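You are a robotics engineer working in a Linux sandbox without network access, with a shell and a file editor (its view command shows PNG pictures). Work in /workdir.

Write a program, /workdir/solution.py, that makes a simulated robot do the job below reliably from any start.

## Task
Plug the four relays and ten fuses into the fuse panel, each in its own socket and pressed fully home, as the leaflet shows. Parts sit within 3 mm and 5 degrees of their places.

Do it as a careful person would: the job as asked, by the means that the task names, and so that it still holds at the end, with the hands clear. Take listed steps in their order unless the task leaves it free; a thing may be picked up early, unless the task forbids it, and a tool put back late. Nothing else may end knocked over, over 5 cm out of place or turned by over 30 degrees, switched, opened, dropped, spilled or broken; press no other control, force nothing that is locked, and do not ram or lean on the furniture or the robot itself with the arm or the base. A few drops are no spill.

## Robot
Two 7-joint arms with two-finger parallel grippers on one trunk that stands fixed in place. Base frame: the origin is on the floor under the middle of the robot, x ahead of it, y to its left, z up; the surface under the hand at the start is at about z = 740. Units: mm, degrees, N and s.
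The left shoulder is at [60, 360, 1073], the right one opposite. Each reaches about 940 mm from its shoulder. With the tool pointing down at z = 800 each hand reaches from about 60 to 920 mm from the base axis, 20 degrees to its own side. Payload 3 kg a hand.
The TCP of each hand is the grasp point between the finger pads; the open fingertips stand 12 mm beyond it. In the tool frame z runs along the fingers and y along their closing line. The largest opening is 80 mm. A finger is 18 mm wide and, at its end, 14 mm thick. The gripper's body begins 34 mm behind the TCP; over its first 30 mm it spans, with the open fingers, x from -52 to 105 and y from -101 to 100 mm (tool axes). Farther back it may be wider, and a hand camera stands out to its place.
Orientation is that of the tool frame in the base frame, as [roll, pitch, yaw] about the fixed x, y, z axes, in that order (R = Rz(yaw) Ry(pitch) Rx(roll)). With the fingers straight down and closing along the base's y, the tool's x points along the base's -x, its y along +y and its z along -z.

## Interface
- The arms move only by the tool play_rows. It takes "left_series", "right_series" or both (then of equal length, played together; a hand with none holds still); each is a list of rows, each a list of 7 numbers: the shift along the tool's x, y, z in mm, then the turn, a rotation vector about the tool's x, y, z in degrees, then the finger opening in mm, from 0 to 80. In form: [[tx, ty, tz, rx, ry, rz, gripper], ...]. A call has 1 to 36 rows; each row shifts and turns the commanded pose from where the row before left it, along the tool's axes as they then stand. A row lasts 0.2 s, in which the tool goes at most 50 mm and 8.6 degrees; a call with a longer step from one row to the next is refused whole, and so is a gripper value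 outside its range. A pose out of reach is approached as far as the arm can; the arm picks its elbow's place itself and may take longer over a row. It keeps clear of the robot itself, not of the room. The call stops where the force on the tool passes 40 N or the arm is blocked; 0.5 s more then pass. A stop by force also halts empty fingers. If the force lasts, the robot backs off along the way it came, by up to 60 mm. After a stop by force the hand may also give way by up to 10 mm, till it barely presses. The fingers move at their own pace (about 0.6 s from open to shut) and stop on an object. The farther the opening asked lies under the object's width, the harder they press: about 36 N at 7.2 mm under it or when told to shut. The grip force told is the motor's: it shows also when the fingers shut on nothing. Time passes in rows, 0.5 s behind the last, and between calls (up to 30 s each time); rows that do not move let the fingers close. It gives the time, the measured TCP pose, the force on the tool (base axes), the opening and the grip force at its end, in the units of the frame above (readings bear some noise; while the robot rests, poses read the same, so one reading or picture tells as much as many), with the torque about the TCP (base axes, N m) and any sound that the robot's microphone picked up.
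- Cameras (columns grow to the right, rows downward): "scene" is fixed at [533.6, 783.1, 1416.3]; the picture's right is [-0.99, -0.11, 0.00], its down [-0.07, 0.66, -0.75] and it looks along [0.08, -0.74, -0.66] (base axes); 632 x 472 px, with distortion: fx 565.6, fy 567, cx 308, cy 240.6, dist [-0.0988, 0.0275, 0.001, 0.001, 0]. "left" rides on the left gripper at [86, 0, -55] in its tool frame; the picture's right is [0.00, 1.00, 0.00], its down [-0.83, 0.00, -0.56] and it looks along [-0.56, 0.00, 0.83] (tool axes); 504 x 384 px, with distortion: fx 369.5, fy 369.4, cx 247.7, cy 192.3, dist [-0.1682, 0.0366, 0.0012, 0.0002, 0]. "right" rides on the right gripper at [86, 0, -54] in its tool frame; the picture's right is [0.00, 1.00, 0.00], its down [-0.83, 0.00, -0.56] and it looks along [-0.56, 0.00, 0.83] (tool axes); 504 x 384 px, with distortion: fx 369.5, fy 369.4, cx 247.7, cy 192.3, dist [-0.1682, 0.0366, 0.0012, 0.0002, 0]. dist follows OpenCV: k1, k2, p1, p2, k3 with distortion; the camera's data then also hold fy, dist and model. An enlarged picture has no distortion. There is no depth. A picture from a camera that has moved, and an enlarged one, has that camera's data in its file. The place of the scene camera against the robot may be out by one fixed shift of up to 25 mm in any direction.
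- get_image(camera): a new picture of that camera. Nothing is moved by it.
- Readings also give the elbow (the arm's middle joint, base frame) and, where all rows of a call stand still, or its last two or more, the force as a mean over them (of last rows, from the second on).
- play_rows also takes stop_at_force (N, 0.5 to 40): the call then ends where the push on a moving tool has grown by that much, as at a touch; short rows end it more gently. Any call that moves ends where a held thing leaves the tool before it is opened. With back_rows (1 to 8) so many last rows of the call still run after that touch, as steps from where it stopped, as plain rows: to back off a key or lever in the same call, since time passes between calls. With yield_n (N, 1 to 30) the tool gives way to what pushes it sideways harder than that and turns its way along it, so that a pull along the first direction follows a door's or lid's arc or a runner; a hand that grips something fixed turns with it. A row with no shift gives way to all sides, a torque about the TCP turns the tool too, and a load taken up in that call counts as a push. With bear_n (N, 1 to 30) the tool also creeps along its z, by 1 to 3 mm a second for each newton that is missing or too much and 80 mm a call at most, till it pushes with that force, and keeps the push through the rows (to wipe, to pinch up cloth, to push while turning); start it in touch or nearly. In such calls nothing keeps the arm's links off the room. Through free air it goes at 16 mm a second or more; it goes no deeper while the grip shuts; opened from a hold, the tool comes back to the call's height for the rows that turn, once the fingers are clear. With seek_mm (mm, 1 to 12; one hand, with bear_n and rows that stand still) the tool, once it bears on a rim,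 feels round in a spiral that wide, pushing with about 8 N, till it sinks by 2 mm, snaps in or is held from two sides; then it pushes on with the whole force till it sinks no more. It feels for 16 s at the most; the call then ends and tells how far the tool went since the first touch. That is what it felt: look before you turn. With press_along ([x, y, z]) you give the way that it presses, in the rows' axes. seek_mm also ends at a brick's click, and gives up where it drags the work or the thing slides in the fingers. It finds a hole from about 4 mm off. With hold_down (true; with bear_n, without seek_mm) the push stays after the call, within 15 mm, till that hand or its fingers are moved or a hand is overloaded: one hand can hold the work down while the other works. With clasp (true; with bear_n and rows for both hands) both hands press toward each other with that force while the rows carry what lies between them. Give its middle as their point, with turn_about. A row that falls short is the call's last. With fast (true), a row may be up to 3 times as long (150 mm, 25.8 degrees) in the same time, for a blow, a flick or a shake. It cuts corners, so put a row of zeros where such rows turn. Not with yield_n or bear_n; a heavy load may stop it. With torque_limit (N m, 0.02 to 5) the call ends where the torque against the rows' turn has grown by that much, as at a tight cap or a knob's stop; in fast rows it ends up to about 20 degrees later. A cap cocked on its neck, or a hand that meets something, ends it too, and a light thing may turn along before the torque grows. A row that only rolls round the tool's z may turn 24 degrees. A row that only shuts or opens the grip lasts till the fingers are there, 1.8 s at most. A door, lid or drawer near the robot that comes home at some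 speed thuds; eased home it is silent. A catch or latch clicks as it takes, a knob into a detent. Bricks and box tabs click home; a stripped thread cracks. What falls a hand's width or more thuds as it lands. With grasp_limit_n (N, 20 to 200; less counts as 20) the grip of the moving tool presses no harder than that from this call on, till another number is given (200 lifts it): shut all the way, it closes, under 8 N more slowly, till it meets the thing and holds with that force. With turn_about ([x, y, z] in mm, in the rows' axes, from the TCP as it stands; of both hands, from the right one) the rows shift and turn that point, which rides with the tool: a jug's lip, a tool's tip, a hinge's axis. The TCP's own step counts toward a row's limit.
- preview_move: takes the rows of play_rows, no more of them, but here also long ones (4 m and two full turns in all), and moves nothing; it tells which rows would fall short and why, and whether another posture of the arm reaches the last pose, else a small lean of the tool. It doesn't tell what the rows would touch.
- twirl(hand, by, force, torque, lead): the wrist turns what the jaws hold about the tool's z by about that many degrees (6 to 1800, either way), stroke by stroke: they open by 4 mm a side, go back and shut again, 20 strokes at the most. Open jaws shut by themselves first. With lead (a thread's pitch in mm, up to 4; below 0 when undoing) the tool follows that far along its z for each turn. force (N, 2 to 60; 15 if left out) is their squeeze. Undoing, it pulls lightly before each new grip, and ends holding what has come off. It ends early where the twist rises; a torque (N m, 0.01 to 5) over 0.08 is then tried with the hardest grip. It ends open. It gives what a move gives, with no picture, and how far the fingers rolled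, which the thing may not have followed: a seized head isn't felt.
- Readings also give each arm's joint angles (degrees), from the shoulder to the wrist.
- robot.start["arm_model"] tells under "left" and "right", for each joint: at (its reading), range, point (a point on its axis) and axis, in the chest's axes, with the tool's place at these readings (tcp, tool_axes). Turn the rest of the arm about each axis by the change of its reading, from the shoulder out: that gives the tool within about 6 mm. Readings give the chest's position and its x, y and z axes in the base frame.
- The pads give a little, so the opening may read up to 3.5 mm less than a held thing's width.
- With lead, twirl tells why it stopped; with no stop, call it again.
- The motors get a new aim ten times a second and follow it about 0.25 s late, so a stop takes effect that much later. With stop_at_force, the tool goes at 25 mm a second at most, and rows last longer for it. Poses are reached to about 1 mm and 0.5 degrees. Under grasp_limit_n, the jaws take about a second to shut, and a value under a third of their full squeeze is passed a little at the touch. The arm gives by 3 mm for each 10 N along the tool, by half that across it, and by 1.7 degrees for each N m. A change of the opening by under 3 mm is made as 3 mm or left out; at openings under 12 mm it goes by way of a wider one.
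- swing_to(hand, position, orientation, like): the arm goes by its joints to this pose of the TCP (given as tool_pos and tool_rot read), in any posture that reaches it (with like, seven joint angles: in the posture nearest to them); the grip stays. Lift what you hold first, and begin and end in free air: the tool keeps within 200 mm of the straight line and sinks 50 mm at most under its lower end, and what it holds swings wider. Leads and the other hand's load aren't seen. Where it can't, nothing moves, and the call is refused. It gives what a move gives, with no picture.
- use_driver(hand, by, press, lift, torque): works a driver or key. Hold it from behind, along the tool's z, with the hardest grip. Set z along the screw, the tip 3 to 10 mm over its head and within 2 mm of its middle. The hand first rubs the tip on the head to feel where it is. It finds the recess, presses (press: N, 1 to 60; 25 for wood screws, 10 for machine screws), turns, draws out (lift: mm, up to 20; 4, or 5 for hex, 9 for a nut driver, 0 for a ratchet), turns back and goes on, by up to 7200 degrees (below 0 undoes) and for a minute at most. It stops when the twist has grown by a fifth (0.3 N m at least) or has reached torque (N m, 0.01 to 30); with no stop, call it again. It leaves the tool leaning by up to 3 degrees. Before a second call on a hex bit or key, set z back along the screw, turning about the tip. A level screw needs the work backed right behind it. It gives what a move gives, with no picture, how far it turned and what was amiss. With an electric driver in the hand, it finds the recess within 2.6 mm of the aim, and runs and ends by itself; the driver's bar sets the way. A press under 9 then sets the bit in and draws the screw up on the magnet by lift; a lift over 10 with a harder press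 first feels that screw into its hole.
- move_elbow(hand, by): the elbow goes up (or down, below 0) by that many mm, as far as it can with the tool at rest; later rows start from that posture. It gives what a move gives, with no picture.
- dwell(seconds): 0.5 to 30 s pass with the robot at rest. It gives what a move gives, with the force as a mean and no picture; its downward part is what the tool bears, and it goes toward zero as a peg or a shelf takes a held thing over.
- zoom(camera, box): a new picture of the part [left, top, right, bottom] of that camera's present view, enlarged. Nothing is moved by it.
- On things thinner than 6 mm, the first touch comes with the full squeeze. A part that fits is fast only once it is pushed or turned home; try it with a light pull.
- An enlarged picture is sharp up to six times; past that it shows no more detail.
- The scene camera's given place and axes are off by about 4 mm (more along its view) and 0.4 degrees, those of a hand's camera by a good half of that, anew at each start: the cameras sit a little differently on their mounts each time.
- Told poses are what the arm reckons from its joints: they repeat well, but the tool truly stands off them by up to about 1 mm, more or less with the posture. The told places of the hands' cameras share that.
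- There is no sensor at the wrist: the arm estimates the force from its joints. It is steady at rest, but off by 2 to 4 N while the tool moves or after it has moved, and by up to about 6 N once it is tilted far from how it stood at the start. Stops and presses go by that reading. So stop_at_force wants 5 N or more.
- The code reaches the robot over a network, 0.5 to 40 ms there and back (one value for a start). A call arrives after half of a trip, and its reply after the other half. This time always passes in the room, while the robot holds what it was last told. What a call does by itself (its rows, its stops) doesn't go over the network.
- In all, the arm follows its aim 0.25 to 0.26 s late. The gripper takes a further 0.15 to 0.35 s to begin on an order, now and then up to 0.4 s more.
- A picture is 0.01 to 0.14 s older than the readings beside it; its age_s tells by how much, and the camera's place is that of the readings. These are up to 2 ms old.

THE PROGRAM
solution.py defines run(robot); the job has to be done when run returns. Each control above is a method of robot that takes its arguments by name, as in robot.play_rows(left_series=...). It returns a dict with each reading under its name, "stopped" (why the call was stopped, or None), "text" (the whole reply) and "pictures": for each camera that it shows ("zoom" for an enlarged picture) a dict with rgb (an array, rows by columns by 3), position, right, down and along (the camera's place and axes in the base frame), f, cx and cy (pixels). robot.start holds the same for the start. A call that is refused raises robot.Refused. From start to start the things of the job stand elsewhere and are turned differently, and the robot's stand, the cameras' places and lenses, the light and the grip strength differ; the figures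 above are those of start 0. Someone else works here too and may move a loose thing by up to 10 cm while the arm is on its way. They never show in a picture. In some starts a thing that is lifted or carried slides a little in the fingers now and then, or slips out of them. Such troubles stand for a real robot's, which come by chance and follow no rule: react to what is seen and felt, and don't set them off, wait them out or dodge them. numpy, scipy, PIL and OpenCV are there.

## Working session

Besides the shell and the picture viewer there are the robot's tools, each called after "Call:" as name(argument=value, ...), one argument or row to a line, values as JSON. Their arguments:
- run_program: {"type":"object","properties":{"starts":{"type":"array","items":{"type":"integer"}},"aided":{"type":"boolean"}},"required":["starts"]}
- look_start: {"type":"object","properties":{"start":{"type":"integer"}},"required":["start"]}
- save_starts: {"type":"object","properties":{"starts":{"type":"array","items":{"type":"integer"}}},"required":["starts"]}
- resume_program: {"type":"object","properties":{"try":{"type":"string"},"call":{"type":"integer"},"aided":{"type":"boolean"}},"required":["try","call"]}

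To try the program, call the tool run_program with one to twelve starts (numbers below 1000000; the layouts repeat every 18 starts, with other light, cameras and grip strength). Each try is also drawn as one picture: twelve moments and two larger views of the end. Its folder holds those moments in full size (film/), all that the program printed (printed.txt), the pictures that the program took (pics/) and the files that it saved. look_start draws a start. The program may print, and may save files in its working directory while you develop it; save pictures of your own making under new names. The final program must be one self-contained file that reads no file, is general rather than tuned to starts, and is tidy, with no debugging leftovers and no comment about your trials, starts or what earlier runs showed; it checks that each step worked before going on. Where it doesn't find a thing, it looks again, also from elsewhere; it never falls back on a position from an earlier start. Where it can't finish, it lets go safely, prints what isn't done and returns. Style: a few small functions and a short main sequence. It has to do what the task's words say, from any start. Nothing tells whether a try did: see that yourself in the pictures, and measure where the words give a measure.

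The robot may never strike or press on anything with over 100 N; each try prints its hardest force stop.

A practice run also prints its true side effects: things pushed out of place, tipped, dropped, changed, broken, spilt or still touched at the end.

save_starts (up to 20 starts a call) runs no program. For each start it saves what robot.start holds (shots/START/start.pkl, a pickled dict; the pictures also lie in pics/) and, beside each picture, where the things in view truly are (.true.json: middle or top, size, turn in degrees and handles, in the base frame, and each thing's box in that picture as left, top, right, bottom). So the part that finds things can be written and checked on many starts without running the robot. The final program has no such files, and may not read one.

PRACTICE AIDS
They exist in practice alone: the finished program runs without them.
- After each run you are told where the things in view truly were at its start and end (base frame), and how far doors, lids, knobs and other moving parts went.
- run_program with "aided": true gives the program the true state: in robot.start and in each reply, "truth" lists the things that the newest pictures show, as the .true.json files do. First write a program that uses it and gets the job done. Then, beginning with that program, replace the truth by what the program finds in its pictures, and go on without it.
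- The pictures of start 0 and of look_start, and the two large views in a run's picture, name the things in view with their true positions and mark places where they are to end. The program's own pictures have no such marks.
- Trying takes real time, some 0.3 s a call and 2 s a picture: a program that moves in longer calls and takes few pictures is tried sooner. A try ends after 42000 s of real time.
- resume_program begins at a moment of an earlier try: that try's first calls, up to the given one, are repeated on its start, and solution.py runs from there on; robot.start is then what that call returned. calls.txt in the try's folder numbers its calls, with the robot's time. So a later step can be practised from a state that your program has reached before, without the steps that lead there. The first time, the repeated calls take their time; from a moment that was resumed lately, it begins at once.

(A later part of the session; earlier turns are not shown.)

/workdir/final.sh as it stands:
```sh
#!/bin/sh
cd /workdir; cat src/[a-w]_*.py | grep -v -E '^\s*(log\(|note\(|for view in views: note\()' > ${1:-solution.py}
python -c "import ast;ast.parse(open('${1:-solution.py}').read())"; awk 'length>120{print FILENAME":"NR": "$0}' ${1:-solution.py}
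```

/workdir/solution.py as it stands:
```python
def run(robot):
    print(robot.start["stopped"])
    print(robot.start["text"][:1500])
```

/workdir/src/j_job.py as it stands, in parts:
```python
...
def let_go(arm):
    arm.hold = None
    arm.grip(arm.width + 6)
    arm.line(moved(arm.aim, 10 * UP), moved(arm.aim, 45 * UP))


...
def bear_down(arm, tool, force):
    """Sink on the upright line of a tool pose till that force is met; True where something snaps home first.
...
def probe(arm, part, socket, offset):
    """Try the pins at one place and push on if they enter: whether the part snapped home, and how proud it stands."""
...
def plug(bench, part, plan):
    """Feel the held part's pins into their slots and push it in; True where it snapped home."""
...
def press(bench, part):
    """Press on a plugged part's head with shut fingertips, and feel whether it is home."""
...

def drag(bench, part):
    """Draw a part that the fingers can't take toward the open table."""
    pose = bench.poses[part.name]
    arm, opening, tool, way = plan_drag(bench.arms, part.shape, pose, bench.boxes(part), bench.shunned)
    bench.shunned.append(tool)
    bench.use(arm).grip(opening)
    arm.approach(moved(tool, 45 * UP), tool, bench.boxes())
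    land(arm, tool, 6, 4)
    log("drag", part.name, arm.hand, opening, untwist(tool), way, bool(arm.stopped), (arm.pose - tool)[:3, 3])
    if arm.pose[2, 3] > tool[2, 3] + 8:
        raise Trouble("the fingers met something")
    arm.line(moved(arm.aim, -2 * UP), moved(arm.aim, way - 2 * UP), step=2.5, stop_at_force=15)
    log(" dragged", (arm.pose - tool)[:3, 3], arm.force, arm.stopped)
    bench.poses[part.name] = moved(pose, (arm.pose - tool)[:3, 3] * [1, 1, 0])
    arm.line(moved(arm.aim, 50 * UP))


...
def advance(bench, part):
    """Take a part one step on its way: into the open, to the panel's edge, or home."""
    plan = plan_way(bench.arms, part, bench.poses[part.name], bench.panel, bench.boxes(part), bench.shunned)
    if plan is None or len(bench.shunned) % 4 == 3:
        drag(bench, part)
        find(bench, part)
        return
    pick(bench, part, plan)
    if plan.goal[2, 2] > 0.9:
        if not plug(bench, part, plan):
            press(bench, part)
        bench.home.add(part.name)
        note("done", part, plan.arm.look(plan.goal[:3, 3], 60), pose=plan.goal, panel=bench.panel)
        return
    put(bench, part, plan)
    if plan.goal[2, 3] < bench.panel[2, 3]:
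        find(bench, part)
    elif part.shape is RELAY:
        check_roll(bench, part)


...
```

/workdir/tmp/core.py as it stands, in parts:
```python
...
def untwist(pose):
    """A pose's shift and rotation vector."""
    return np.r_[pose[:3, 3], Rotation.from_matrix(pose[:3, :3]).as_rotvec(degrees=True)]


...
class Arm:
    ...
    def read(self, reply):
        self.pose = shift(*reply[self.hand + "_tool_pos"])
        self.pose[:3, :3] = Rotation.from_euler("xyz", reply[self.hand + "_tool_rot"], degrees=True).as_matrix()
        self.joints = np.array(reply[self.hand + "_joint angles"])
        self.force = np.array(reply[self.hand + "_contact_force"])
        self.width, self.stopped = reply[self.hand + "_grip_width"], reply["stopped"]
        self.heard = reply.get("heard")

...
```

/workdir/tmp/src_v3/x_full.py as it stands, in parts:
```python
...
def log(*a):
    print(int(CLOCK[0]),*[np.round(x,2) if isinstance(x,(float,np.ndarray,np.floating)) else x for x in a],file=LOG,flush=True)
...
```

```bash
cd /workdir && ./final.sh && cmp solution.py tmp/final_v4.py && echo RESTORED; grep -n -E "log\(" src/*.py | cut -c1-200 | head -40; for d in runs/034* runs/036*; do echo $d snaps $(grep -c -i snap $d/log.txt) press $(grep -c -E "^[0-9]+ press" $d/log.txt); done
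```

```text
RESTORED
src/c_see.py:5:# Hues as log(red / green) and log(green / blue); greys as ranges of log brightness against the table's wood.
src/c_see.py:24:        self.tone = np.log(cv2.GaussianBlur(self.rgb.astype(np.float32), (0, 0), 0.8) + 25)
src/c_see.py:29:        logs = np.log(smooth + 12)
src/f_arm.py:153:            log("REFUSED", self.hand, self.joints, joints, untwist(self.pose), untwist(goal))
src/f_arm.py:155:            log("  after", self.joints, untwist(inv(goal) @ self.pose), self.stopped)
src/f_arm.py:157:            log("STOPPED", self.hand, self.stopped, self.joints, joints, untwist(self.pose), untwist(goal), self.force)
src/i_find.py:89:    log('white', score, np.array([t[0] for t in tries]).ravel())
src/i_find.py:149:    log("inspect", [p.name for p in parts], "->", part.name, apply(pose, part.shape.middle), pose[2, :3], score, share, colour, shade, apply(pose, part.shape.middle) - foot, shared)
src/i_find.py:161:        log("swap greys")
src/i_find.py:174:            log("gone", part.name)
src/i_find.py:212:        log("first", untwist(pose), quality)
src/i_find.py:246:    log("cal", untwist(arm.lens), untwist(bench.panel))
src/i_find.py:249:    log("cast", arm.cast, arm.dazzled, np.array([view.burnt.mean() for view in views]))
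src/i_find.py:261:    log("furniture", *[untwist(b.pose)[[0, 1, 5]] for b in bench.fixed[-3:]])
src/j_job.py:11:        log("  width", arm.width, plan.width)
src/j_job.py:21:        log("  blind")
src/j_job.py:25:    log("  moved", apply(seen, part.shape.middle) - middle, untwist(seen @ inv(pose))[5], _, share)
src/j_job.py:36:    log("pick", part.name, arm.hand, "lean", np.degrees(np.arccos(-plan.tool[2, 2])), "w", plan.width, plan.play, untwist(plan.tool)[:3])
src/j_job.py:45:    log(" touch", low, bool(arm.stopped), arm.pose[:3, 3] - tool[:3, 3], arm.pose[2, 3] - arm.aim[2, 3])
src/j_job.py:52:    log(" shut", arm.width, untwist(arm.hold)[:3])
src/j_job.py:76:    log(" put", bool(arm.stopped), arm.pose[:3, 3] - tool[:3, 3], arm.width)
src/j_job.py:89:    log(" roll", np.array([score for _, score in rolls]))
src/j_job.py:108:        log(" sight", untwist(inv(bench.panel) @ panel)[:3], "part", untwist(inv(arm.pose @ arm.hold) @ seen), _, share)
src/j_job.py:129:        log("   bear", (arm.pose - tool)[:3, 3], arm.pose[2, 3] - arm.aim[2, 3], arm.force, arm.heard)
src/j_job.py:148:            log(" ref", (arm.pose - beside)[:3, 3], arm.force)
src/j_job.py:160:    log(" probe", offset, untwist(inv(socket) @ arm.pose @ arm.hold)[:2], "depth", tool[2, 3] + depth - arm.pose[2, 3], arm.force)
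src/j_job.py:163:    log(" push", untwist(inv(socket) @ arm.pose @ arm.hold), arm.force, home, arm.width)
src/j_job.py:197:    log(" press", arm.pose[2, 3] - tool[2, 3], arm.force, arm.heard)
src/j_job.py:211:    log("drag", part.name, arm.hand, opening, untwist(tool), way, bool(arm.stopped), (arm.pose - tool)[:3, 3])
src/j_job.py:215:    log(" dragged", (arm.pose - tool)[:3, 3], arm.force, arm.stopped)
src/j_job.py:238:        log(" recover", arm.width, bench.poses[part.name][:3, 3])
src/j_job.py:282:            log("LOST", part.name, trouble)
src/j_job.py:287:            log("TROUBLE", part.name, trouble, '' if isinstance(trouble, Trouble) else 'CRASH' + traceback.format_exc())
src/j_job.py:298:    log("review", [round(tint(part, bench.poses[part.name], [view], bench.boxes(part)) or -1, 2) for part in PARTS if part.name in bench.home])
src/j_job.py:302:            log("UNHOME", part.name)
src/j_job.py:315:            log("ATTEMPT", action.__name__, trouble, '' if isinstance(trouble, Trouble) else 'CRASH' + traceback.format_exc())
src/j_job.py:325:            log("RESULT", part.name, part.name in bench.home)
src/x_aided.py:4:def log(*a):
src/x_aided.py:41:        a.lens,panel=calibrate(views,panel,find_fingers(a.look(a.pose[:3,3],110),a.width),a.lens); log('cal',untwist(a.lens),untwist(panel))
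src/x_aided.py:63:            log('CRASH',part.name,repr(e),traceback.format_exc()[-400:]); a=bench.arms[0]; a.hold=None; a.grip(45); a.line(moved(a.pose,60*UP)); res.append(False)
runs/034_start3015 snaps 18 press 0
runs/034_start3022 snaps 14 press 0
runs/034_start3023 snaps 14 press 0
runs/034_start5005 snaps 17 press 0
runs/034_start5006 snaps 14 press 0
runs/034_start5007 snaps 14 press 0
runs/034_start5008 snaps 14 press 0
runs/034_start5009 snaps 14 press 0
runs/036_start7004 snaps 20 press 0
runs/036_start7007 snaps 17 press 0
runs/036_start7011 snaps 14 press 0
runs/036_start7012 snaps 14 press 0
runs/036_start7013 snaps 20 press 0
runs/036_start7014 snaps 14 press 0
runs/036_start7015 snaps 16 press 0
runs/036_start7016 snaps 19 press 0
```

```bash
cd /workdir && for d in runs/030* runs/034* runs/036*; do [ -f $d/log.txt ] && echo $d bear-snaps $(grep -E " bear " $d/log.txt | grep -c snap) presses $(grep -c " press " $d/log.txt) press-snaps $(grep " press " $d/log.txt | grep -c snap); done; grep -h " press " runs/03[046]*/log.txt | grep -v snap | head; echo; grep -n -B16 -m1 " press " runs/036_start7004/log.txt
```

```text
runs/030_start124 bear-snaps 14 presses 0 press-snaps 0
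runs/030_start1999 bear-snaps 14 presses 0 press-snaps 0
runs/030_start2000 bear-snaps 14 presses 2 press-snaps 2
runs/030_start2001 bear-snaps 14 presses 3 press-snaps 3
runs/030_start2002 bear-snaps 14 presses 0 press-snaps 0
runs/030_start2005 bear-snaps 14 presses 0 press-snaps 0
runs/030_start2008 bear-snaps 14 presses 0 press-snaps 0
runs/030_start2009 bear-snaps 14 presses 0 press-snaps 0
runs/030_start2011 bear-snaps 14 presses 0 press-snaps 0
runs/030_start2012 bear-snaps 14 presses 0 press-snaps 0
runs/030_start2014 bear-snaps 14 presses 6 press-snaps 6
runs/034_start3015 bear-snaps 14 presses 4 press-snaps 4
runs/034_start3022 bear-snaps 14 presses 0 press-snaps 0
runs/034_start3023 bear-snaps 14 presses 0 press-snaps 0
runs/034_start5005 bear-snaps 14 presses 3 press-snaps 3
runs/034_start5006 bear-snaps 14 presses 0 press-snaps 0
runs/034_start5007 bear-snaps 14 presses 0 press-snaps 0
runs/034_start5008 bear-snaps 14 presses 0 press-snaps 0
runs/034_start5009 bear-snaps 13 presses 2 press-snaps 1
runs/036_start7004 bear-snaps 14 presses 6 press-snaps 6
runs/036_start7007 bear-snaps 14 presses 3 press-snaps 3
runs/036_start7011 bear-snaps 14 presses 0 press-snaps 0
runs/036_start7012 bear-snaps 14 presses 0 press-snaps 0
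runs/036_start7013 bear-snaps 14 presses 6 press-snaps 6
runs/036_start7014 bear-snaps 14 presses 0 press-snaps 0
runs/036_start7015 bear-snaps 14 presses 2 press-snaps 2
runs/036_start7016 bear-snaps 14 presses 5 press-snaps 5
1066  press -0.21 [-1.1  2.4 33.7] None

371-878    bear [ 0.14 -0.25  4.73] 10.28 [-2.7 -2.3 19. ] None
372-879    bear [ 0.14 -0.15  4.53] 11.52 [-1.9 -0.9 20.7] None
373-880    bear [0.24 0.65 3.03] 11.48 [-0.8 -2.5 20.5] None
374-880    bear [0.14 1.05 0.23] 10.2 [-1.8 -1.  21.1] None
375-881    bear [ 0.14  0.95 -0.17] 11.29 [-1.8 -1.6 21.7] None
376-882    bear [ 0.24  1.15 -0.87] 12.14 [-2.5 -0.8 22.3] None
377-882  push [ 0.38  1.4  -0.8  -0.54 -0.46  0.14] [-2.5 -0.8 22.3] False 18.2
378-890     stop: stopped in row 9 (left hand): the force on the tool changed by as much as was asked; the c [-0.2 -0.6  1.4]
379-891    bear [ 0.26 -0.89  3.32] 1.4 [-0.8 -1.   5.4] None
380-892    bear [ 0.16 -0.79  3.32] 2.9 [ 0.1 -1.4  6.7] None
381-893    bear [ 0.16 -0.49  3.32] 4.4 [ 0.8 -2.2 10. ] None
382-893    bear [ 0.26 -0.29  3.32] 5.9 [ 0.6 -2.1 11.5] None
383-894    bear [ 0.26 -0.39  3.22] 7.3 [ 0.  -1.9 13.3] None
384-895    bear [ 0.16 -0.19  3.22] 8.8 [ 0.6 -2.1 16.6] None
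385-895    bear [ 0.16 -0.19  3.22] 10.3 [ 0.1 -2.1 18.4] None
386-896    bear [ 0.16 -0.39  1.62] 10.2 [-0.2 -2.4 18.8] snap
387:896  press 1.62 [-0.2 -2.4 18.8] snap
```

```bash
cd /workdir && grep -n -B52 -A3 "press -0.21" runs/034_start5009/log.txt | cut -c1-190; grep -n -A6 "^1066" runs/034_start5009/log.txt | tail -3 | cut -c1-150; awk '$2>1040 && $2<1068' runs/034_start5009/calls.txt
```

```text
378-971  put True [ 0.51 -0.31  0.82] 17.9
379-985 inspect ['yellow blade fuse'] -> yellow blade fuse [476.43  60.98 742.65] [-0.01  1.   -0.02] 1.46 0.96 1.0 -0.07 [1.1  1.58 2.08] 0.0
380-985     note 82
381-985     note 83
382-985 pick yellow blade fuse left lean 0.0 w 18.9 4.5 [474.93  60.91 753.27]
383-993   moved [ 0.55  0.   -0.02] 0.1 1.77 1.0
384-993     note 84
385-997  touch True False [ 0.12 -0.61 -0.85] 2.13
386-999  shut 17.9 [7.65 0.   9.32]
387-1007     stop: stopped in row 5 (left hand): the force on the tool changed by as much as was asked; the c [-0.4 -0.3  1. ]
388-1007  put True [ 0.2  -0.93 -0.01] 17.9
389-1010 pick yellow blade fuse left lean 80.0 w 18.9 4.5 [625.93 -57.   802.21]
390-1018   moved [-0.77  0.8   0.02] -0.19 1.51 0.9
391-1018     note 85
392-1022  touch True False [-0.06 -0.43 -1.13] 1.87
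393-1024  shut 18.2 [-4.79  0.   17.93]
394-1035     stop: stopped in row 6 (left hand): the force on the tool changed by as much as was asked; the c [ 0.6 -2.   0.1]
395-1035  ref [ 0.05 -0.65 -0.18] [ 0.6 -2.   0.1]
396-1035  sight [-0.13  0.26 -0.06] part [ 0.08  0.89  0.12 -0.23 -0.09 -0.09] 0.77 0.84
397-1035     note 86
398-1038    bear [-0.15 -0.17  7.07] 0.78 [ 1.2 -0.4  2.8] None
399-1038    bear [-0.05 -0.17  6.57] 1.73 [ 1.3 -0.3  3.2] None
400-1039    bear [-0.05 -0.17  5.97] 2.67 [2.4 0.1 4.2] None
401-1040    bear [-0.05 -0.17  5.67] 3.92 [1.7 0.4 6.3] None
402-1040    bear [ 0.05 -0.17  5.57] 5.29 [ 1.7 -1.3  8.9] None
403-1041    bear [ 0.25 -0.17  5.37] 6.63 [ 0.6 -0.7 11.8] None
404-1042    bear [ 0.15 -0.17  4.87] 7.6 [ 1.8 -1.2 12.4] None
405-1042  probe (0.4, 0) [0.21 0.11] depth 1.93 [ 1.8 -1.2 12.4]
406-1043    bear [ 0.15 -0.17  4.87] 9.13 [ 1.  -0.7 14.8] None
407-1043    bear [ 0.25 -0.27  4.57] 10.29 [ 0.  -0.4 16.9] None
408-1044    bear [ 0.25 -0.17  4.37] 11.54 [ 2.5 -2.2 17. ] None
409-1045    bear [0.25 0.03 3.47] 12.11 [ 0.4 -1.2 19.1] None
410-1045    bear [0.05 0.03 2.07] 12.24 [-0.2 -1.8 19.1] None
411-1046    bear [0.15 0.23 0.67] 12.37 [-1.2 -2.4 18.2] None
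412-1047    bear [ 0.15  0.13 -1.63] 11.6 [ 0.  -2.8 15.9] None
413-1047  push [ 0.3   0.36 -1.55 -0.61 -0.5   0.05] [ 0.  -2.8 15.9] False 18.2
414-1055     stop: stopped in row 9 (left hand): the force on the tool changed by as much as was asked; the c [-1.1  1.8  1.1]
415-1056    bear [ 0.21 -0.16  1.39] 1.4 [-1.6  2.2  2.3] None
416-1057    bear [ 0.21 -0.16  1.29] 2.8 [-0.2  2.4  5.9] None
417-1057    bear [ 0.21 -0.26  1.29] 4.3 [-0.9  2.7  7.5] None
418-1058    bear [0.21 0.04 1.29] 5.8 [-1.6  2.3 10.6] None
419-1059    bear [0.11 0.14 1.19] 7.2 [ 0.1  1.9 11.8] None
420-1059    bear [0.11 0.04 1.19] 8.7 [-1.3  2.7 15.5] None
421-1060    bear [ 0.21 -0.16  1.19] 10.2 [-1.7  3.  17. ] None
422-1061    bear [ 0.11 -0.06  0.59] 11.1 [-2.3  2.6 18.4] None
423-1062    bear [ 0.11  0.04 -0.11] 11.9 [-0.3  1.5 19.2] None
424-1062    bear [ 0.11  0.04 -0.11] 13.4 [-1.1  1.6 21. ] None
425-1063    bear [ 0.11  0.04 -0.21] 14.8 [-2.5  2.4 24.4] None
426-1064    bear [ 0.11  0.04 -0.21] 16.3 [-0.8  2.6 25.8] None
427-1064    bear [ 0.11 -0.06 -0.21] 17.8 [-2.5  3.6 29.7] None
428-1065    bear [ 0.11  0.04 -0.21] 19.3 [-2.6  2.1 30.6] None
429-1066    bear [ 0.11  0.04 -0.21] 20.8 [-1.1  2.4 33.7] None
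430:1066  press -0.21 [-1.1  2.4 33.7] None
431-1069     note 87
432-1069 RESULT yellow blade fuse True
433-1073 pick red blade fuse right lean 0.0 w 18.9 4.5 [ 836.95 -285.7   753.27]
434-1078   moved [-1.11  0.34 -0.02] 0.07 1.53 0.89
435-1078     note 88
436-1082  touch True False [-0.44  0.26 -1.05] 1.93
611 1040.1 s play_rows
612 1040.8 s play_rows
613 1041.5 s play_rows
614 1042.3 s play_rows
615 1043.0 s play_rows
616 1043.7 s play_rows
617 1044.4 s play_rows
618 1045.1 s play_rows
619 1045.8 s play_rows
620 1046.5 s play_rows
621 1047.3 s play_rows
622 1048.6 s play_rows
623 1050.0 s play_rows
624 1051.1 s play_rows
625 1052.2 s play_rows
626 1053.3 s play_rows
627 1055.6 s play_rows
628 1056.3 s play_rows
629 1057.0 s play_rows
630 1057.7 s play_rows
631 1058.4 s play_rows
632 1059.2 s play_rows
633 1059.9 s play_rows
634 1060.6 s play_rows
635 1061.3 s play_rows
636 1062.0 s play_rows
637 1062.8 s play_rows
638 1063.5 s play_rows
639 1064.2 s play_rows
640 1064.9 s play_rows
641 1065.6 s play_rows
642 1066.3 s play_rows
```

```bash
cd /workdir && ls shots | head -3; f=$(ls shots/*/pics/*scene.true.json | head -1); head -c 1200 $f; echo; cat src/x_full.py; sed -n 112,202p src/j_job.py; python - <<'E'
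import glob,re
import numpy as np
rows=[]
for f in sorted(glob.glob('runs/03[046]*/log.txt')):
    name=None; prev=None
    for l in open(f):
        m=re.match(r'\d+ pick (\w+) (\w+)',l)
        if m: name=m.group(2)
        if ' bear ' in l:
            v=[float(x) for x in re.findall(r'-?\d+\.?\d*(?:e-?\d+)?',l)][1:]
            if 'snap' in l: rows.append((name,prev[2],v[2],prev[6],v[6]))
            prev=v
for k in ('relay','maxi','blade'):
    a=np.array([r[1:] for r in rows if r[0]==k]); print(k,len(a)); print(np.percentile(a,[0,10,50,90,100],axis=0).round(1))
E
```

```text
0
1
10
{"time_s": 0.0, "things": [{"name": "black relay", "centre": [799.0, 147.0, 754.0], "size": [28.0, 28.0, 36.0], "yaw": 16.0, "tilt": 90, "foot_top_z": [740.0, 768.0], "box": [184, 262, 208, 287]}, {"name": "green relay", "centre": [582.0, 173.0, 754.0], "size": [28.0, 28.0, 36.0], "yaw": -17.0, "tilt": 90, "foot_top_z": [740.0, 768.0], "box": [311, 285, 337, 312]}, {"name": "grey relay", "centre": [800.0, 264.0, 754.0], "size": [28.0, 28.0, 36.0], "yaw": -69.0, "tilt": 90, "foot_top_z": [740.0, 768.0], "box": [166, 317, 188, 347]}, {"name": "yellow relay", "centre": [722.0, 368.0, 754.0], "size": [28.0, 28.0, 36.0], "yaw": 51.0, "tilt": 90, "foot_top_z": [740.0, 768.0], "box": [196, 374, 228, 407]}, {"name": "blue maxi fuse", "centre": [608.0, 19.0, 750.0], "size": [9.0, 29.0, 34.0], "yaw": -173.0, "tilt": 90, "foot_top_z": [746.0, 755.0], "box": [309, 228, 325, 243]}, {"name": "orange maxi fuse", "centre": [802.0, -407.0, 744.0], "size": [9.0, 29.0, 34.0], "yaw": 120.0, "tilt": 90, "foot_top_z": [740.0, 749.0]}, {"name": "green maxi fuse", "centre": [769.0, -99.0, 750.0], "size": [9.0, 29.0, 34.0], "yaw": 3.0, "tilt": 90, "foot_top_z": [746.0, 755.0], "box": [233, 186, 242, 196]},

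import pickle, time, traceback
NOTES=[]; CLOCK=[0]; LOG=open('log.txt','w')
def log(*a):
    print(int(CLOCK[0]),*[np.round(x,2) if isinstance(x,(float,np.ndarray,np.floating)) else x for x in a],file=LOG,flush=True)
def keep(v):
    d=dict(v.__dict__); [d.pop(k) for k in ('tone','chroma','light','burnt','clipped')]; d['fingers']=[tuple(b) for b in d['fingers']]; return d
_look=Arm.look
def look(self,*a):
    v=_look(self,*a); v.cast=self.cast; return v
Arm.look=look
_read=Arm.read
def read(self,r):
    CLOCK[0]=r['time']; _read(self,r)
    if self.stopped and 'touch' not in self.stopped and 'grown' not in self.stopped: log('    stop:',self.stopped[:90],self.force)
Arm.read=read
def note(what,part,view,**k):
    NOTES.append((what,part.name,keep(view),k)); 
    if what!='survey': log('    note',len(NOTES)-1)
_run=run
def run(robot):
    np.set_printoptions(precision=2,suppress=True,linewidth=200)
    try: _run(robot)
    except Exception as e:
        log('CRASH',traceback.format_exc()); print('CRASH',repr(e))
    pickle.dump(NOTES,open('notes.pkl','wb'))
    share, seen = max(tries, key=lambda found: found[0])
    note("sight", part, view, pose=seen, panel=panel, held=held, arm=arm.pose, panel0=bench.panel, goal=goal)
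    if share < 0.4:
        raise Trouble("it has shifted in the fingers")
    arm.hold = inv(arm.pose) @ seen
    return socket


def bear_down(arm, tool, force):
    """Sink on the upright line of a tool pose till that force is met; True where something snaps home first.

    The arm gives by turning about its shoulder, so the aim is led toward the shoulder as the load grows."""
    out = tool[:3, 3] - arm.chain.points[1]
    slant = 0.72 * out[2] * out * [1, 1, 0] / (out[:2] @ out[:2])
    while arm.aim[2, 3] > tool[2, 3] - 25 and arm.pose[2, 3] > tool[2, 3] - 0.5:
        sag = max(arm.pose[2, 3] - arm.aim[2, 3], 0)
        moving = arm.line(moved(tool, (arm.aim[2, 3] - 1.5 - tool[2, 3]) * UP + slant * min(sag + 0.8, 2 * sag)))
        log("   bear", (arm.pose - tool)[:3, 3], arm.pose[2, 3] - arm.aim[2, 3], arm.force, arm.heard)
        if "snap" in (arm.heard or ""):
            return True
        if not moving or arm.force[2] > force or norm((arm.pose - tool)[:2, 3]) > 2.5:
            break
    return False


def unload(arm, rise):
    """Take the push off, then rise."""
    arm.line(arm.pose, moved(arm.pose, rise * UP), step=5)


def feel_panel(bench, part, arm, goal):
    """Set the held part's pins down beside their slots and look: gives the socket's pose."""
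    tool = goal @ inv(arm.hold)
    for aside in (-3.5, 4):
        beside = moved(tool, part.shape.pin * UP + aside * unit(tool[:3, 0] * [1, 1, 0]))
        if land(arm, beside, 7, 5):
            log(" ref", (arm.pose - beside)[:3, 3], arm.force)
            return sight(bench, part, arm, goal)
        arm.line(moved(beside, 7 * UP))
    raise Trouble("its pins do not meet the panel")


def probe(arm, part, socket, offset):
    """Try the pins at one place and push on if they enter: whether the part snapped home, and how proud it stands."""
    depth, tool = part.shape.pin, socket @ inv(arm.hold)
    tool = moved(tool, unit(tool[:3, :2].T * [1, 1, 0]).T @ offset)
    arm.line(moved(arm.aim, 2 * UP), moved(tool, (depth + 2) * UP), moved(tool, (depth + 1) * UP), step=3)
    home = bear_down(arm, tool, 12)
    log(" probe", offset, untwist(inv(socket) @ arm.pose @ arm.hold)[:2], "depth", tool[2, 3] + depth - arm.pose[2, 3], arm.force)
    if not home and arm.pose[2, 3] < tool[2, 3] + depth - 0.9:
        home = bear_down(arm, tool, 32)
    log(" push", untwist(inv(socket) @ arm.pose @ arm.hold), arm.force, home, arm.width)
    return home, arm.pose[2, 3] - tool[2, 3] if norm((arm.pose - tool)[:2, 3]) < 2 else depth - 1


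def plug(bench, part, plan):
    """Feel the held part's pins into their slots and push it in; True where it snapped home."""
    arm, depth, tool = plan.arm, part.shape.pin, plan.goal @ inv(plan.arm.hold)
    arm.approach(moved(tool, (depth + 30) * UP), tool, bench.boxes(part))
    for offsets in SEARCH:
        check_grip(arm, plan)
        socket = feel_panel(bench, part, arm, plan.goal)
        for offset in offsets:
            home, proud = probe(arm, part, socket, offset)
            if home or proud < 3:
                bench.poses[part.name] = socket
                unload(arm, 0)
                let_go(arm)
                return home
            if proud < depth - 0.9:
                unload(arm, depth + 6)
                break
            unload(arm, 3)
    raise Trouble("its pins do not find their slots")


def press(bench, part):
    """Press on a plugged part's head with shut fingertips, and feel whether it is home."""
    arm, socket = bench.arms[0], bench.poses[part.name]
    yaw = np.degrees(np.arctan2(-arm.aim[0, 1], arm.aim[1, 1]))
    tool = hand_pose(apply(socket, (part.shape.height + 12) * UP), yaw, 0)
    arm.grip(0)
    arm.line(moved(tool, (part.shape.pin + 8) * UP))
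    arm.touch(moved(tool, -3 * UP))
    home = bear_down(arm, tool, 33) or -1.5 < arm.pose[2, 3] - tool[2, 3] < 0.6
    log(" press", arm.pose[2, 3] - tool[2, 3], arm.force, arm.heard)
    unload(arm, 50)
    if not home:
        raise Trouble("it is not home")


relay 108
[[ 1.4 -0.3 15.2 15.3]
 [ 1.6  0.2 17.1 16.3]
 [ 2.8  0.8 19.4 18. ]
 [ 4.1  1.4 21.7 20.2]
 [ 4.3  1.7 23.5 23.8]]
maxi 108
[[ 1.3 -0.4  9.8 10.5]
 [ 1.6  0.1 12.8 12.1]
 [ 2.9  0.6 15.4 14.6]
 [ 4.2  1.3 20.5 17.9]
 [ 6.8  4.4 23.2 20.3]]
blade 161
[[-1.4 -3.6  5.6  2.2]
 [ 1.5 -0.5 16.9 15.4]
 [ 3.2  0.2 19.7 17.6]
 [ 3.6  1.1 21.8 19.7]
 [ 4.8  1.6 24.3 22. ]]
```

```bash
cd /workdir && cp -r src tmp/src_v4 && python - <<'E'
p='src/j_job.py'
s=open(p).read()
def rep(a,b):
    global s
    assert s.count(a)==1,a
    s=s.replace(a,b)
rep('''    """Sink on the upright line of a tool pose till that force is met; True where something snaps home first.

    The arm gives by turning about its shoulder, so the aim is led toward the shoulder as the load grows."""
''','''    """Sink on the upright line of a tool pose till that force is met; True where a part snapped in on the way.

    The arm gives by turning about its shoulder, so the aim is led toward the shoulder as the load grows.
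    A part snaps in just short of its stop, so the push goes on for three steps after that."""
''')
rep('''    while arm.aim[2, 3] > tool[2, 3] - 25 and arm.pose[2, 3] > tool[2, 3] - 0.5:
''','''    snapped, last_aim, last_level = False, tool[2, 3] - 25, tool[2, 3] - 0.5
    while arm.aim[2, 3] > last_aim and arm.pose[2, 3] > last_level:
''')
rep('''        if "snap" in (arm.heard or ""):
            return True
        if not moving or arm.force[2] > force or norm((arm.pose - tool)[:2, 3]) > 2.5:
            break
    return False
''','''        if "snap" in (arm.heard or ""):
            snapped, force, last_aim, last_level = True, 30, arm.aim[2, 3] - 4, tool[2, 3] - 1.2
        if not moving or arm.force[2] > force or norm((arm.pose - tool)[:2, 3]) > 2.5:
            break
    return snapped
''')
rep('''whether the part snapped home, and how proud it stands."""''','''whether the part snapped in, and how proud it stands."""''')
rep('''    home = bear_down(arm, tool, 12)
''','''    snapped = bear_down(arm, tool, 12)
''')
rep('''    if not home and arm.pose[2, 3] < tool[2, 3] + depth - 0.9:
        home = bear_down(arm, tool, 32)
    log(" push", untwist(inv(socket) @ arm.pose @ arm.hold), arm.force, home, arm.width)
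    return home, arm''','''    if not snapped and arm.pose[2, 3] < tool[2, 3] + depth - 0.9:
        snapped = bear_down(arm, tool, 32)
    log(" push", untwist(inv(socket) @ arm.pose @ arm.hold), arm.force, snapped, arm.width)
    return snapped, arm''')
rep('''    """Feel the held part's pins into their slots and push it in; True where it snapped home."""''',
    '''    """Feel the held part's pins into their slots and push it home; if it slides in the grip, with the fingertips."""''')
rep('''            home, proud = probe(arm, part, socket, offset)
            if home or proud < 3:
''','''            snapped, proud = probe(arm, part, socket, offset)
            if snapped or proud < 3:
''')
rep('''                let_go(arm)
                return home
''','''                let_go(arm)
                if not snapped or abs(proud) > 1:
                    press(bench, part, snapped)
                return
''')
rep('''def press(bench, part):
    """Press on a plugged part's head with shut fingertips, and feel whether it is home."""''','''def press(bench, part, snapped):
    """Press a plugged part's head down with shut fingertips; unless it snaps or has snapped, go by its height."""''')
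rep('''    home = bear_down(arm, tool, 33) or -1.5 <''','''    home = bear_down(arm, tool, 30 if snapped else 33) or snapped or -1.5 <''')
rep('''        if not plug(bench, part, plan):
            press(bench, part)
''','''        plug(bench, part, plan)
''')
# press before plug, in reading order
i,j,k=s.index('def plug('),s.index('def press('),s.index('def drag(')
s=s[:i]+s[j:k]+s[i:j]+s[k:]
open(p,'w').write(s)
E
sed -n 118,210p src/j_job.py; grep -n "snap home" src/*.py; ./final.sh tmp/final_v5.py; python tmp/lint.py tmp/final_v5.py | grep -v shadows; ./build.sh full
```

```text
def bear_down(arm, tool, force):
    """Sink on the upright line of a tool pose till that force is met; True where a part snapped in on the way.

    The arm gives by turning about its shoulder, so the aim is led toward the shoulder as the load grows.
    A part snaps in just short of its stop, so the push goes on for three steps after that."""
    out = tool[:3, 3] - arm.chain.points[1]
    slant = 0.72 * out[2] * out * [1, 1, 0] / (out[:2] @ out[:2])
    snapped, last_aim, last_level = False, tool[2, 3] - 25, tool[2, 3] - 0.5
    while arm.aim[2, 3] > last_aim and arm.pose[2, 3] > last_level:
        sag = max(arm.pose[2, 3] - arm.aim[2, 3], 0)
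        moving = arm.line(moved(tool, (arm.aim[2, 3] - 1.5 - tool[2, 3]) * UP + slant * min(sag + 0.8, 2 * sag)))
        log("   bear", (arm.pose - tool)[:3, 3], arm.pose[2, 3] - arm.aim[2, 3], arm.force, arm.heard)
        if "snap" in (arm.heard or ""):
            snapped, force, last_aim, last_level = True, 30, arm.aim[2, 3] - 4, tool[2, 3] - 1.2
        if not moving or arm.force[2] > force or norm((arm.pose - tool)[:2, 3]) > 2.5:
            break
    return snapped


def unload(arm, rise):
    """Take the push off, then rise."""
    arm.line(arm.pose, moved(arm.pose, rise * UP), step=5)


def feel_panel(bench, part, arm, goal):
    """Set the held part's pins down beside their slots and look: gives the socket's pose."""
    tool = goal @ inv(arm.hold)
    for aside in (-3.5, 4):
        beside = moved(tool, part.shape.pin * UP + aside * unit(tool[:3, 0] * [1, 1, 0]))
        if land(arm, beside, 7, 5):
            log(" ref", (arm.pose - beside)[:3, 3], arm.force)
            return sight(bench, part, arm, goal)
        arm.line(moved(beside, 7 * UP))
    raise Trouble("its pins do not meet the panel")


def probe(arm, part, socket, offset):
    """Try the pins at one place and push on if they enter: whether the part snapped in, and how proud it stands."""
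    depth, tool = part.shape.pin, socket @ inv(arm.hold)
    tool = moved(tool, unit(tool[:3, :2].T * [1, 1, 0]).T @ offset)
    arm.line(moved(arm.aim, 2 * UP), moved(tool, (depth + 2) * UP), moved(tool, (depth + 1) * UP), step=3)
    snapped = bear_down(arm, tool, 12)
    log(" probe", offset, untwist(inv(socket) @ arm.pose @ arm.hold)[:2], "depth", tool[2, 3] + depth - arm.pose[2, 3], arm.force)
    if not snapped and arm.pose[2, 3] < tool[2, 3] + depth - 0.9:
        snapped = bear_down(arm, tool, 32)
    log(" push", untwist(inv(socket) @ arm.pose @ arm.hold), arm.force, snapped, arm.width)
    return snapped, arm.pose[2, 3] - tool[2, 3] if norm((arm.pose - tool)[:2, 3]) < 2 else depth - 1


def press(bench, part, snapped):
    """Press a plugged part's head down with shut fingertips; unless it snaps or has snapped, go by its height."""
    arm, socket = bench.arms[0], bench.poses[part.name]
    yaw = np.degrees(np.arctan2(-arm.aim[0, 1], arm.aim[1, 1]))
    tool = hand_pose(apply(socket, (part.shape.height + 12) * UP), yaw, 0)
    arm.grip(0)
    arm.line(moved(tool, (part.shape.pin + 8) * UP))
    arm.touch(moved(tool, -3 * UP))
    home = bear_down(arm, tool, 30 if snapped else 33) or snapped or -1.5 < arm.pose[2, 3] - tool[2, 3] < 0.6
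    log(" press", arm.pose[2, 3] - tool[2, 3], arm.force, arm.heard)
    unload(arm, 50)
    if not home:
        raise Trouble("it is not home")


def plug(bench, part, plan):
    """Feel the held part's pins into their slots and push it home; if it slides in the grip, with the fingertips."""
    arm, depth, tool = plan.arm, part.shape.pin, plan.goal @ inv(plan.arm.hold)
    arm.approach(moved(tool, (depth + 30) * UP), tool, bench.boxes(part))
    for offsets in SEARCH:
        check_grip(arm, plan)
        socket = feel_panel(bench, part, arm, plan.goal)
        for offset in offsets:
            snapped, proud = probe(arm, part, socket, offset)
            if snapped or proud < 3:
                bench.poses[part.name] = socket
                unload(arm, 0)
                let_go(arm)
                if not snapped or abs(proud) > 1:
                    press(bench, part, snapped)
                return
            if proud < depth - 0.9:
                unload(arm, depth + 6)
                break
            unload(arm, 3)
    raise Trouble("its pins do not find their slots")


def drag(bench, part):
    """Draw a part that the fingers can't take toward the open table."""
    pose = bench.poses[part.name]
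    arm, opening, tool, way = plan_drag(bench.arms, part.shape, pose, bench.boxes(part), bench.shunned)
src/a_geo.py:5:set down on the panel, looked at, felt into their slots and pushed till they snap home. After any trouble the hand is
unused globals ['run']
long fit_about 28
unused attrs set()
functions 161
```

Call:
run_program(
  starts=[7004,7013,8037,8038],
)

```text
start 7004: the program ran to its end; ended at 1401 s after 952 calls; force stops 0; side effects: none; picture: runs/039_start7004/film.png
truly, at the start (base frame, mm): black relay middle [708.0, 122.0, 754.0], turned -118.0 degrees; green relay middle [542.0, 109.0, 757.0], turned 90.0 degrees; grey relay middle [692.0, 60.0, 754.0], turned 133.0 degrees; yellow relay middle [612.0, 117.0, 754.0], turned 93.0 degrees; blue maxi fuse middle [396.0, -299.0, 744.0], turned 135.0 degrees; orange maxi fuse middle [692.0, -302.0, 744.0], turned -69.0 degrees; green maxi fuse middle [787.0, -266.0, 744.0], turned -54.0 degrees; red maxi fuse middle [725.0, -241.0, 744.0], turned 21.0 degrees; yellow blade fuse middle [467.0, -91.0, 743.0], turned 111.0 degrees; red blade fuse middle [333.0, -358.0, 743.0], turned -107.0 degrees; green blade fuse middle [625.0, -416.0, 743.0], turned 115.0 degrees; brown blade fuse middle [442.0, -178.0, 743.0], turned -115.0 degrees; blue blade fuse middle [729.0, -427.0, 743.0], turned -36.0 degrees; purple blade fuse middle [556.0, -206.0, 743.0], turned 154.0 degrees; leaflet middle [887.0, 32.0, 873.0], turned -103.0 degrees; relay holder middle [585.0, 205.0, 749.0], turned -90.0 degrees
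truly, at the end (base frame, mm): black relay middle [619.0, 28.0, 797.0], turned -90.0 degrees; green relay middle [619.0, -24.0, 797.0], turned -90.0 degrees; grey relay middle [619.0, -76.0, 797.0], turned -90.0 degrees; yellow relay middle [619.0, -128.0, 797.0], turned -90.0 degrees; blue maxi fuse middle [561.0, 42.0, 795.0], turned 90.0 degrees; orange maxi fuse middle [561.0, 16.0, 795.0], turned -90.0 degrees; green maxi fuse middle [561.0, -10.0, 795.0], turned -90.0 degrees; red maxi fuse middle [561.0, -36.0, 795.0], turned -90.0 degrees; yellow blade fuse middle [561.0, -68.0, 793.0], turned 90.0 degrees; red blade fuse middle [561.0, -85.0, 793.0], turned -90.0 degrees; green blade fuse middle [561.0, -101.0, 793.0], turned -90.0 degrees; brown blade fuse middle [561.0, -118.0, 793.0], turned -90.0 degrees; blue blade fuse middle [561.0, -134.0, 793.0], turned -90.0 degrees; purple blade fuse middle [561.0, -151.0, 793.0], turned -90.0 degrees; fuse holder middle [585.0, -325.0, 749.0], turned -90.0 degrees; relay holder middle [585.0, 205.0, 749.0], turned -90.0 degrees
All relays and fuses are home.

start 7013: the program ran to its end; ended at 1807 s after 1063 calls; force stops 0; side effects: none; picture: runs/039_start7013/film.png
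truly, at the start (base frame, mm): black relay middle [612.0, 105.0, 754.0], turned 8.0 degrees; green relay middle [588.0, 8.0, 754.0], turned -42.0 degrees; grey relay middle [867.0, 418.0, 754.0], turned -164.0 degrees; yellow relay middle [827.0, 239.0, 754.0], turned 65.0 degrees; blue maxi fuse middle [878.0, -214.0, 744.0], turned -152.0 degrees; orange maxi fuse middle [780.0, -117.0, 744.0], turned -163.0 degrees; green maxi fuse middle [823.0, 73.0, 749.0], turned 0.0 degrees; red maxi fuse middle [543.0, -75.0, 744.0], turned -122.0 degrees; yellow blade fuse middle [600.0, -247.0, 743.0], turned -57.0 degrees; red blade fuse middle [770.0, -368.0, 743.0], turned 133.0 degrees; green blade fuse middle [819.0, -29.0, 745.0], turned 4.0 degrees; brown blade fuse middle [819.0, -337.0, 743.0], turned 82.0 degrees; blue blade fuse middle [862.0, -95.0, 743.0], turned -45.0 degrees; purple blade fuse middle [813.0, -191.0, 743.0], turned 133.0 degrees; fuse holder middle [735.0, -225.0, 749.0], turned -90.0 degrees; relay holder middle [735.0, 305.0, 749.0], turned -90.0 degrees
truly, at the end (base frame, mm): black relay middle [769.0, 128.0, 797.0], turned -90.0 degrees; green relay middle [769.0, 76.0, 797.0], turned -90.0 degrees; grey relay middle [769.0, 24.0, 797.0], turned -90.0 degrees; yellow relay middle [769.0, -29.0, 797.0], turned -90.0 degrees; blue maxi fuse middle [711.0, 142.0, 795.0], turned -90.0 degrees; orange maxi fuse middle [711.0, 116.0, 795.0], turned -90.0 degrees; green maxi fuse middle [711.0, 90.0, 795.0], turned -90.0 degrees; red maxi fuse middle [711.0, 64.0, 795.0], turned -90.0 degrees; yellow blade fuse middle [711.0, 32.0, 793.0], turned -90.0 degrees; red blade fuse middle [711.0, 15.0, 793.0], turned -90.0 degrees; green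 blade fuse middle [711.0, -1.0, 793.0], turned -90.0 degrees; brown blade fuse middle [711.0, -18.0, 793.0], turned -90.0 degrees; blue blade fuse middle [711.0, -34.0, 793.0], turned -90.0 degrees; purple blade fuse middle [711.0, -51.0, 793.0], turned -90.0 degrees
All relays and fuses are home.

start 8037: the program ran to its end; ended at 1537 s after 985 calls; force stops 0; side effects: none; picture: runs/039_start8037/film.png
truly, at the start (base frame, mm): black relay middle [573.0, 477.0, 754.0], turned -5.0 degrees; green relay middle [705.0, 231.0, 754.0], turned -37.0 degrees; grey relay middle [428.0, 223.0, 754.0], turned 56.0 degrees; yellow relay middle [701.0, 406.0, 754.0], turned 24.0 degrees; blue maxi fuse middle [512.0, -322.0, 744.0], turned -14.0 degrees; orange maxi fuse middle [697.0, -218.0, 744.0], turned 48.0 degrees; green maxi fuse middle [417.0, -132.0, 744.0], turned 94.0 degrees; red maxi fuse middle [671.0, 155.0, 749.0], turned 0.0 degrees; yellow blade fuse middle [416.0, -43.0, 743.0], turned -13.0 degrees; red blade fuse middle [571.0, -37.0, 749.0], turned -49.0 degrees; green blade fuse middle [452.0, 110.0, 743.0], turned 48.0 degrees; brown blade fuse middle [409.0, 113.0, 743.0], turned 94.0 degrees; blue blade fuse middle [544.0, -68.0, 743.0], turned -96.0 degrees; purple blade fuse middle [635.0, -74.0, 743.0], turned 109.0 degrees; fuse holder middle [585.0, -175.0, 749.0], turned -90.0 degrees; relay holder middle [585.0, 355.0, 749.0], turned -90.0 degrees
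truly, at the end (base frame, mm): black relay middle [619.0, 178.0, 797.0], turned -90.0 degrees; green relay middle [619.0, 126.0, 797.0], turned -90.0 degrees; grey relay middle [619.0, 74.0, 797.0], turned -90.0 degrees; yellow relay middle [619.0, 22.0, 797.0], turned -90.0 degrees; blue maxi fuse middle [561.0, 192.0, 795.0], turned -90.0 degrees; orange maxi fuse middle [561.0, 166.0, 795.0], turned -90.0 degrees; green maxi fuse middle [561.0, 140.0, 795.0], turned -90.0 degrees; red maxi fuse middle [561.0, 114.0, 795.0], turned -90.0 degrees; yellow blade fuse middle [561.0, 82.0, 793.0], turned -90.0 degrees; red blade fuse middle [561.0, 66.0, 793.0], turned -90.0 degrees; green blade fuse middle [561.0, 49.0, 793.0], turned -90.0 degrees; brown blade fuse middle [561.0, 32.0, 793.0], turned -90.0 degrees; blue blade fuse middle [561.0, 16.0, 793.0], turned -90.0 degrees; purple blade fuse middle [561.0, -1.0, 793.0], turned 90.0 degrees; relay holder middle [585.0, 355.0, 749.0], turned -90.0 degrees
black relay: stopped (right hand): the held thing left the tool; the commanded pose is now the measured one; trying again
yellow relay: it is not well between the fingers; trying again
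blue blade fuse: its pins do not meet the panel; trying again
All relays and fuses are home.

start 8038: the program ran to its end; ended at 1443 s after 971 calls; force stops 0; side effects: none; picture: runs/039_start8038/film.png
truly, at the start (base frame, mm): black relay middle [602.0, 49.0, 760.0], turned 179.0 degrees; green relay middle [819.0, 100.0, 754.0], turned 95.0 degrees; grey relay middle [803.0, 167.0, 754.0], turned 18.0 degrees; yellow relay middle [741.0, 363.0, 754.0], turned 45.0 degrees; blue maxi fuse middle [841.0, -252.0, 744.0], turned -134.0 degrees; orange maxi fuse middle [703.0, -475.0, 744.0], turned 176.0 degrees; green maxi fuse middle [770.0, -46.0, 750.0], turned -3.0 degrees; red maxi fuse middle [477.0, -201.0, 744.0], turned -69.0 degrees; yellow blade fuse middle [490.0, -126.0, 743.0], turned -15.0 degrees; red blade fuse middle [571.0, -343.0, 743.0], turned 42.0 degrees; green blade fuse middle [510.0, -70.0, 743.0], turned 112.0 degrees; brown blade fuse middle [548.0, -142.0, 743.0], turned 103.0 degrees; blue blade fuse middle [595.0, -39.0, 752.0], turned 76.0 degrees; purple blade fuse middle [818.0, -392.0, 743.0], turned -119.0 degrees; fuse holder middle [685.0, -275.0, 749.0], turned -90.0 degrees; relay holder middle [685.0, 255.0, 749.0], turned -90.0 degrees
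truly, at the end (base frame, mm): black relay middle [719.0, 78.0, 797.0], turned -90.0 degrees; green relay middle [719.0, 26.0, 797.0], turned -90.0 degrees; grey relay middle [719.0, -26.0, 797.0], turned -90.0 degrees; yellow relay middle [719.0, -78.0, 797.0], turned -90.0 degrees; blue maxi fuse middle [661.0, 92.0, 795.0], turned -90.0 degrees; orange maxi fuse middle [661.0, 66.0, 795.0], turned -90.0 degrees; green maxi fuse middle [661.0, 40.0, 795.0], turned -90.0 degrees; red maxi fuse middle [661.0, 14.0, 795.0], turned -90.0 degrees; yellow blade fuse middle [661.0, -18.0, 793.0], turned -90.0 degrees; red blade fuse middle [661.0, -35.0, 793.0], turned -90.0 degrees; green blade fuse middle [661.0, -51.0, 793.0], turned -90.0 degrees; brown blade fuse middle [661.0, -68.0, 793.0], turned -90.0 degrees; blue blade fuse middle [661.0, -84.0, 793.0], turned 90.0 degrees; purple blade fuse middle [661.0, -101.0, 793.0], turned -90.0 degrees
All relays and fuses are home.
```

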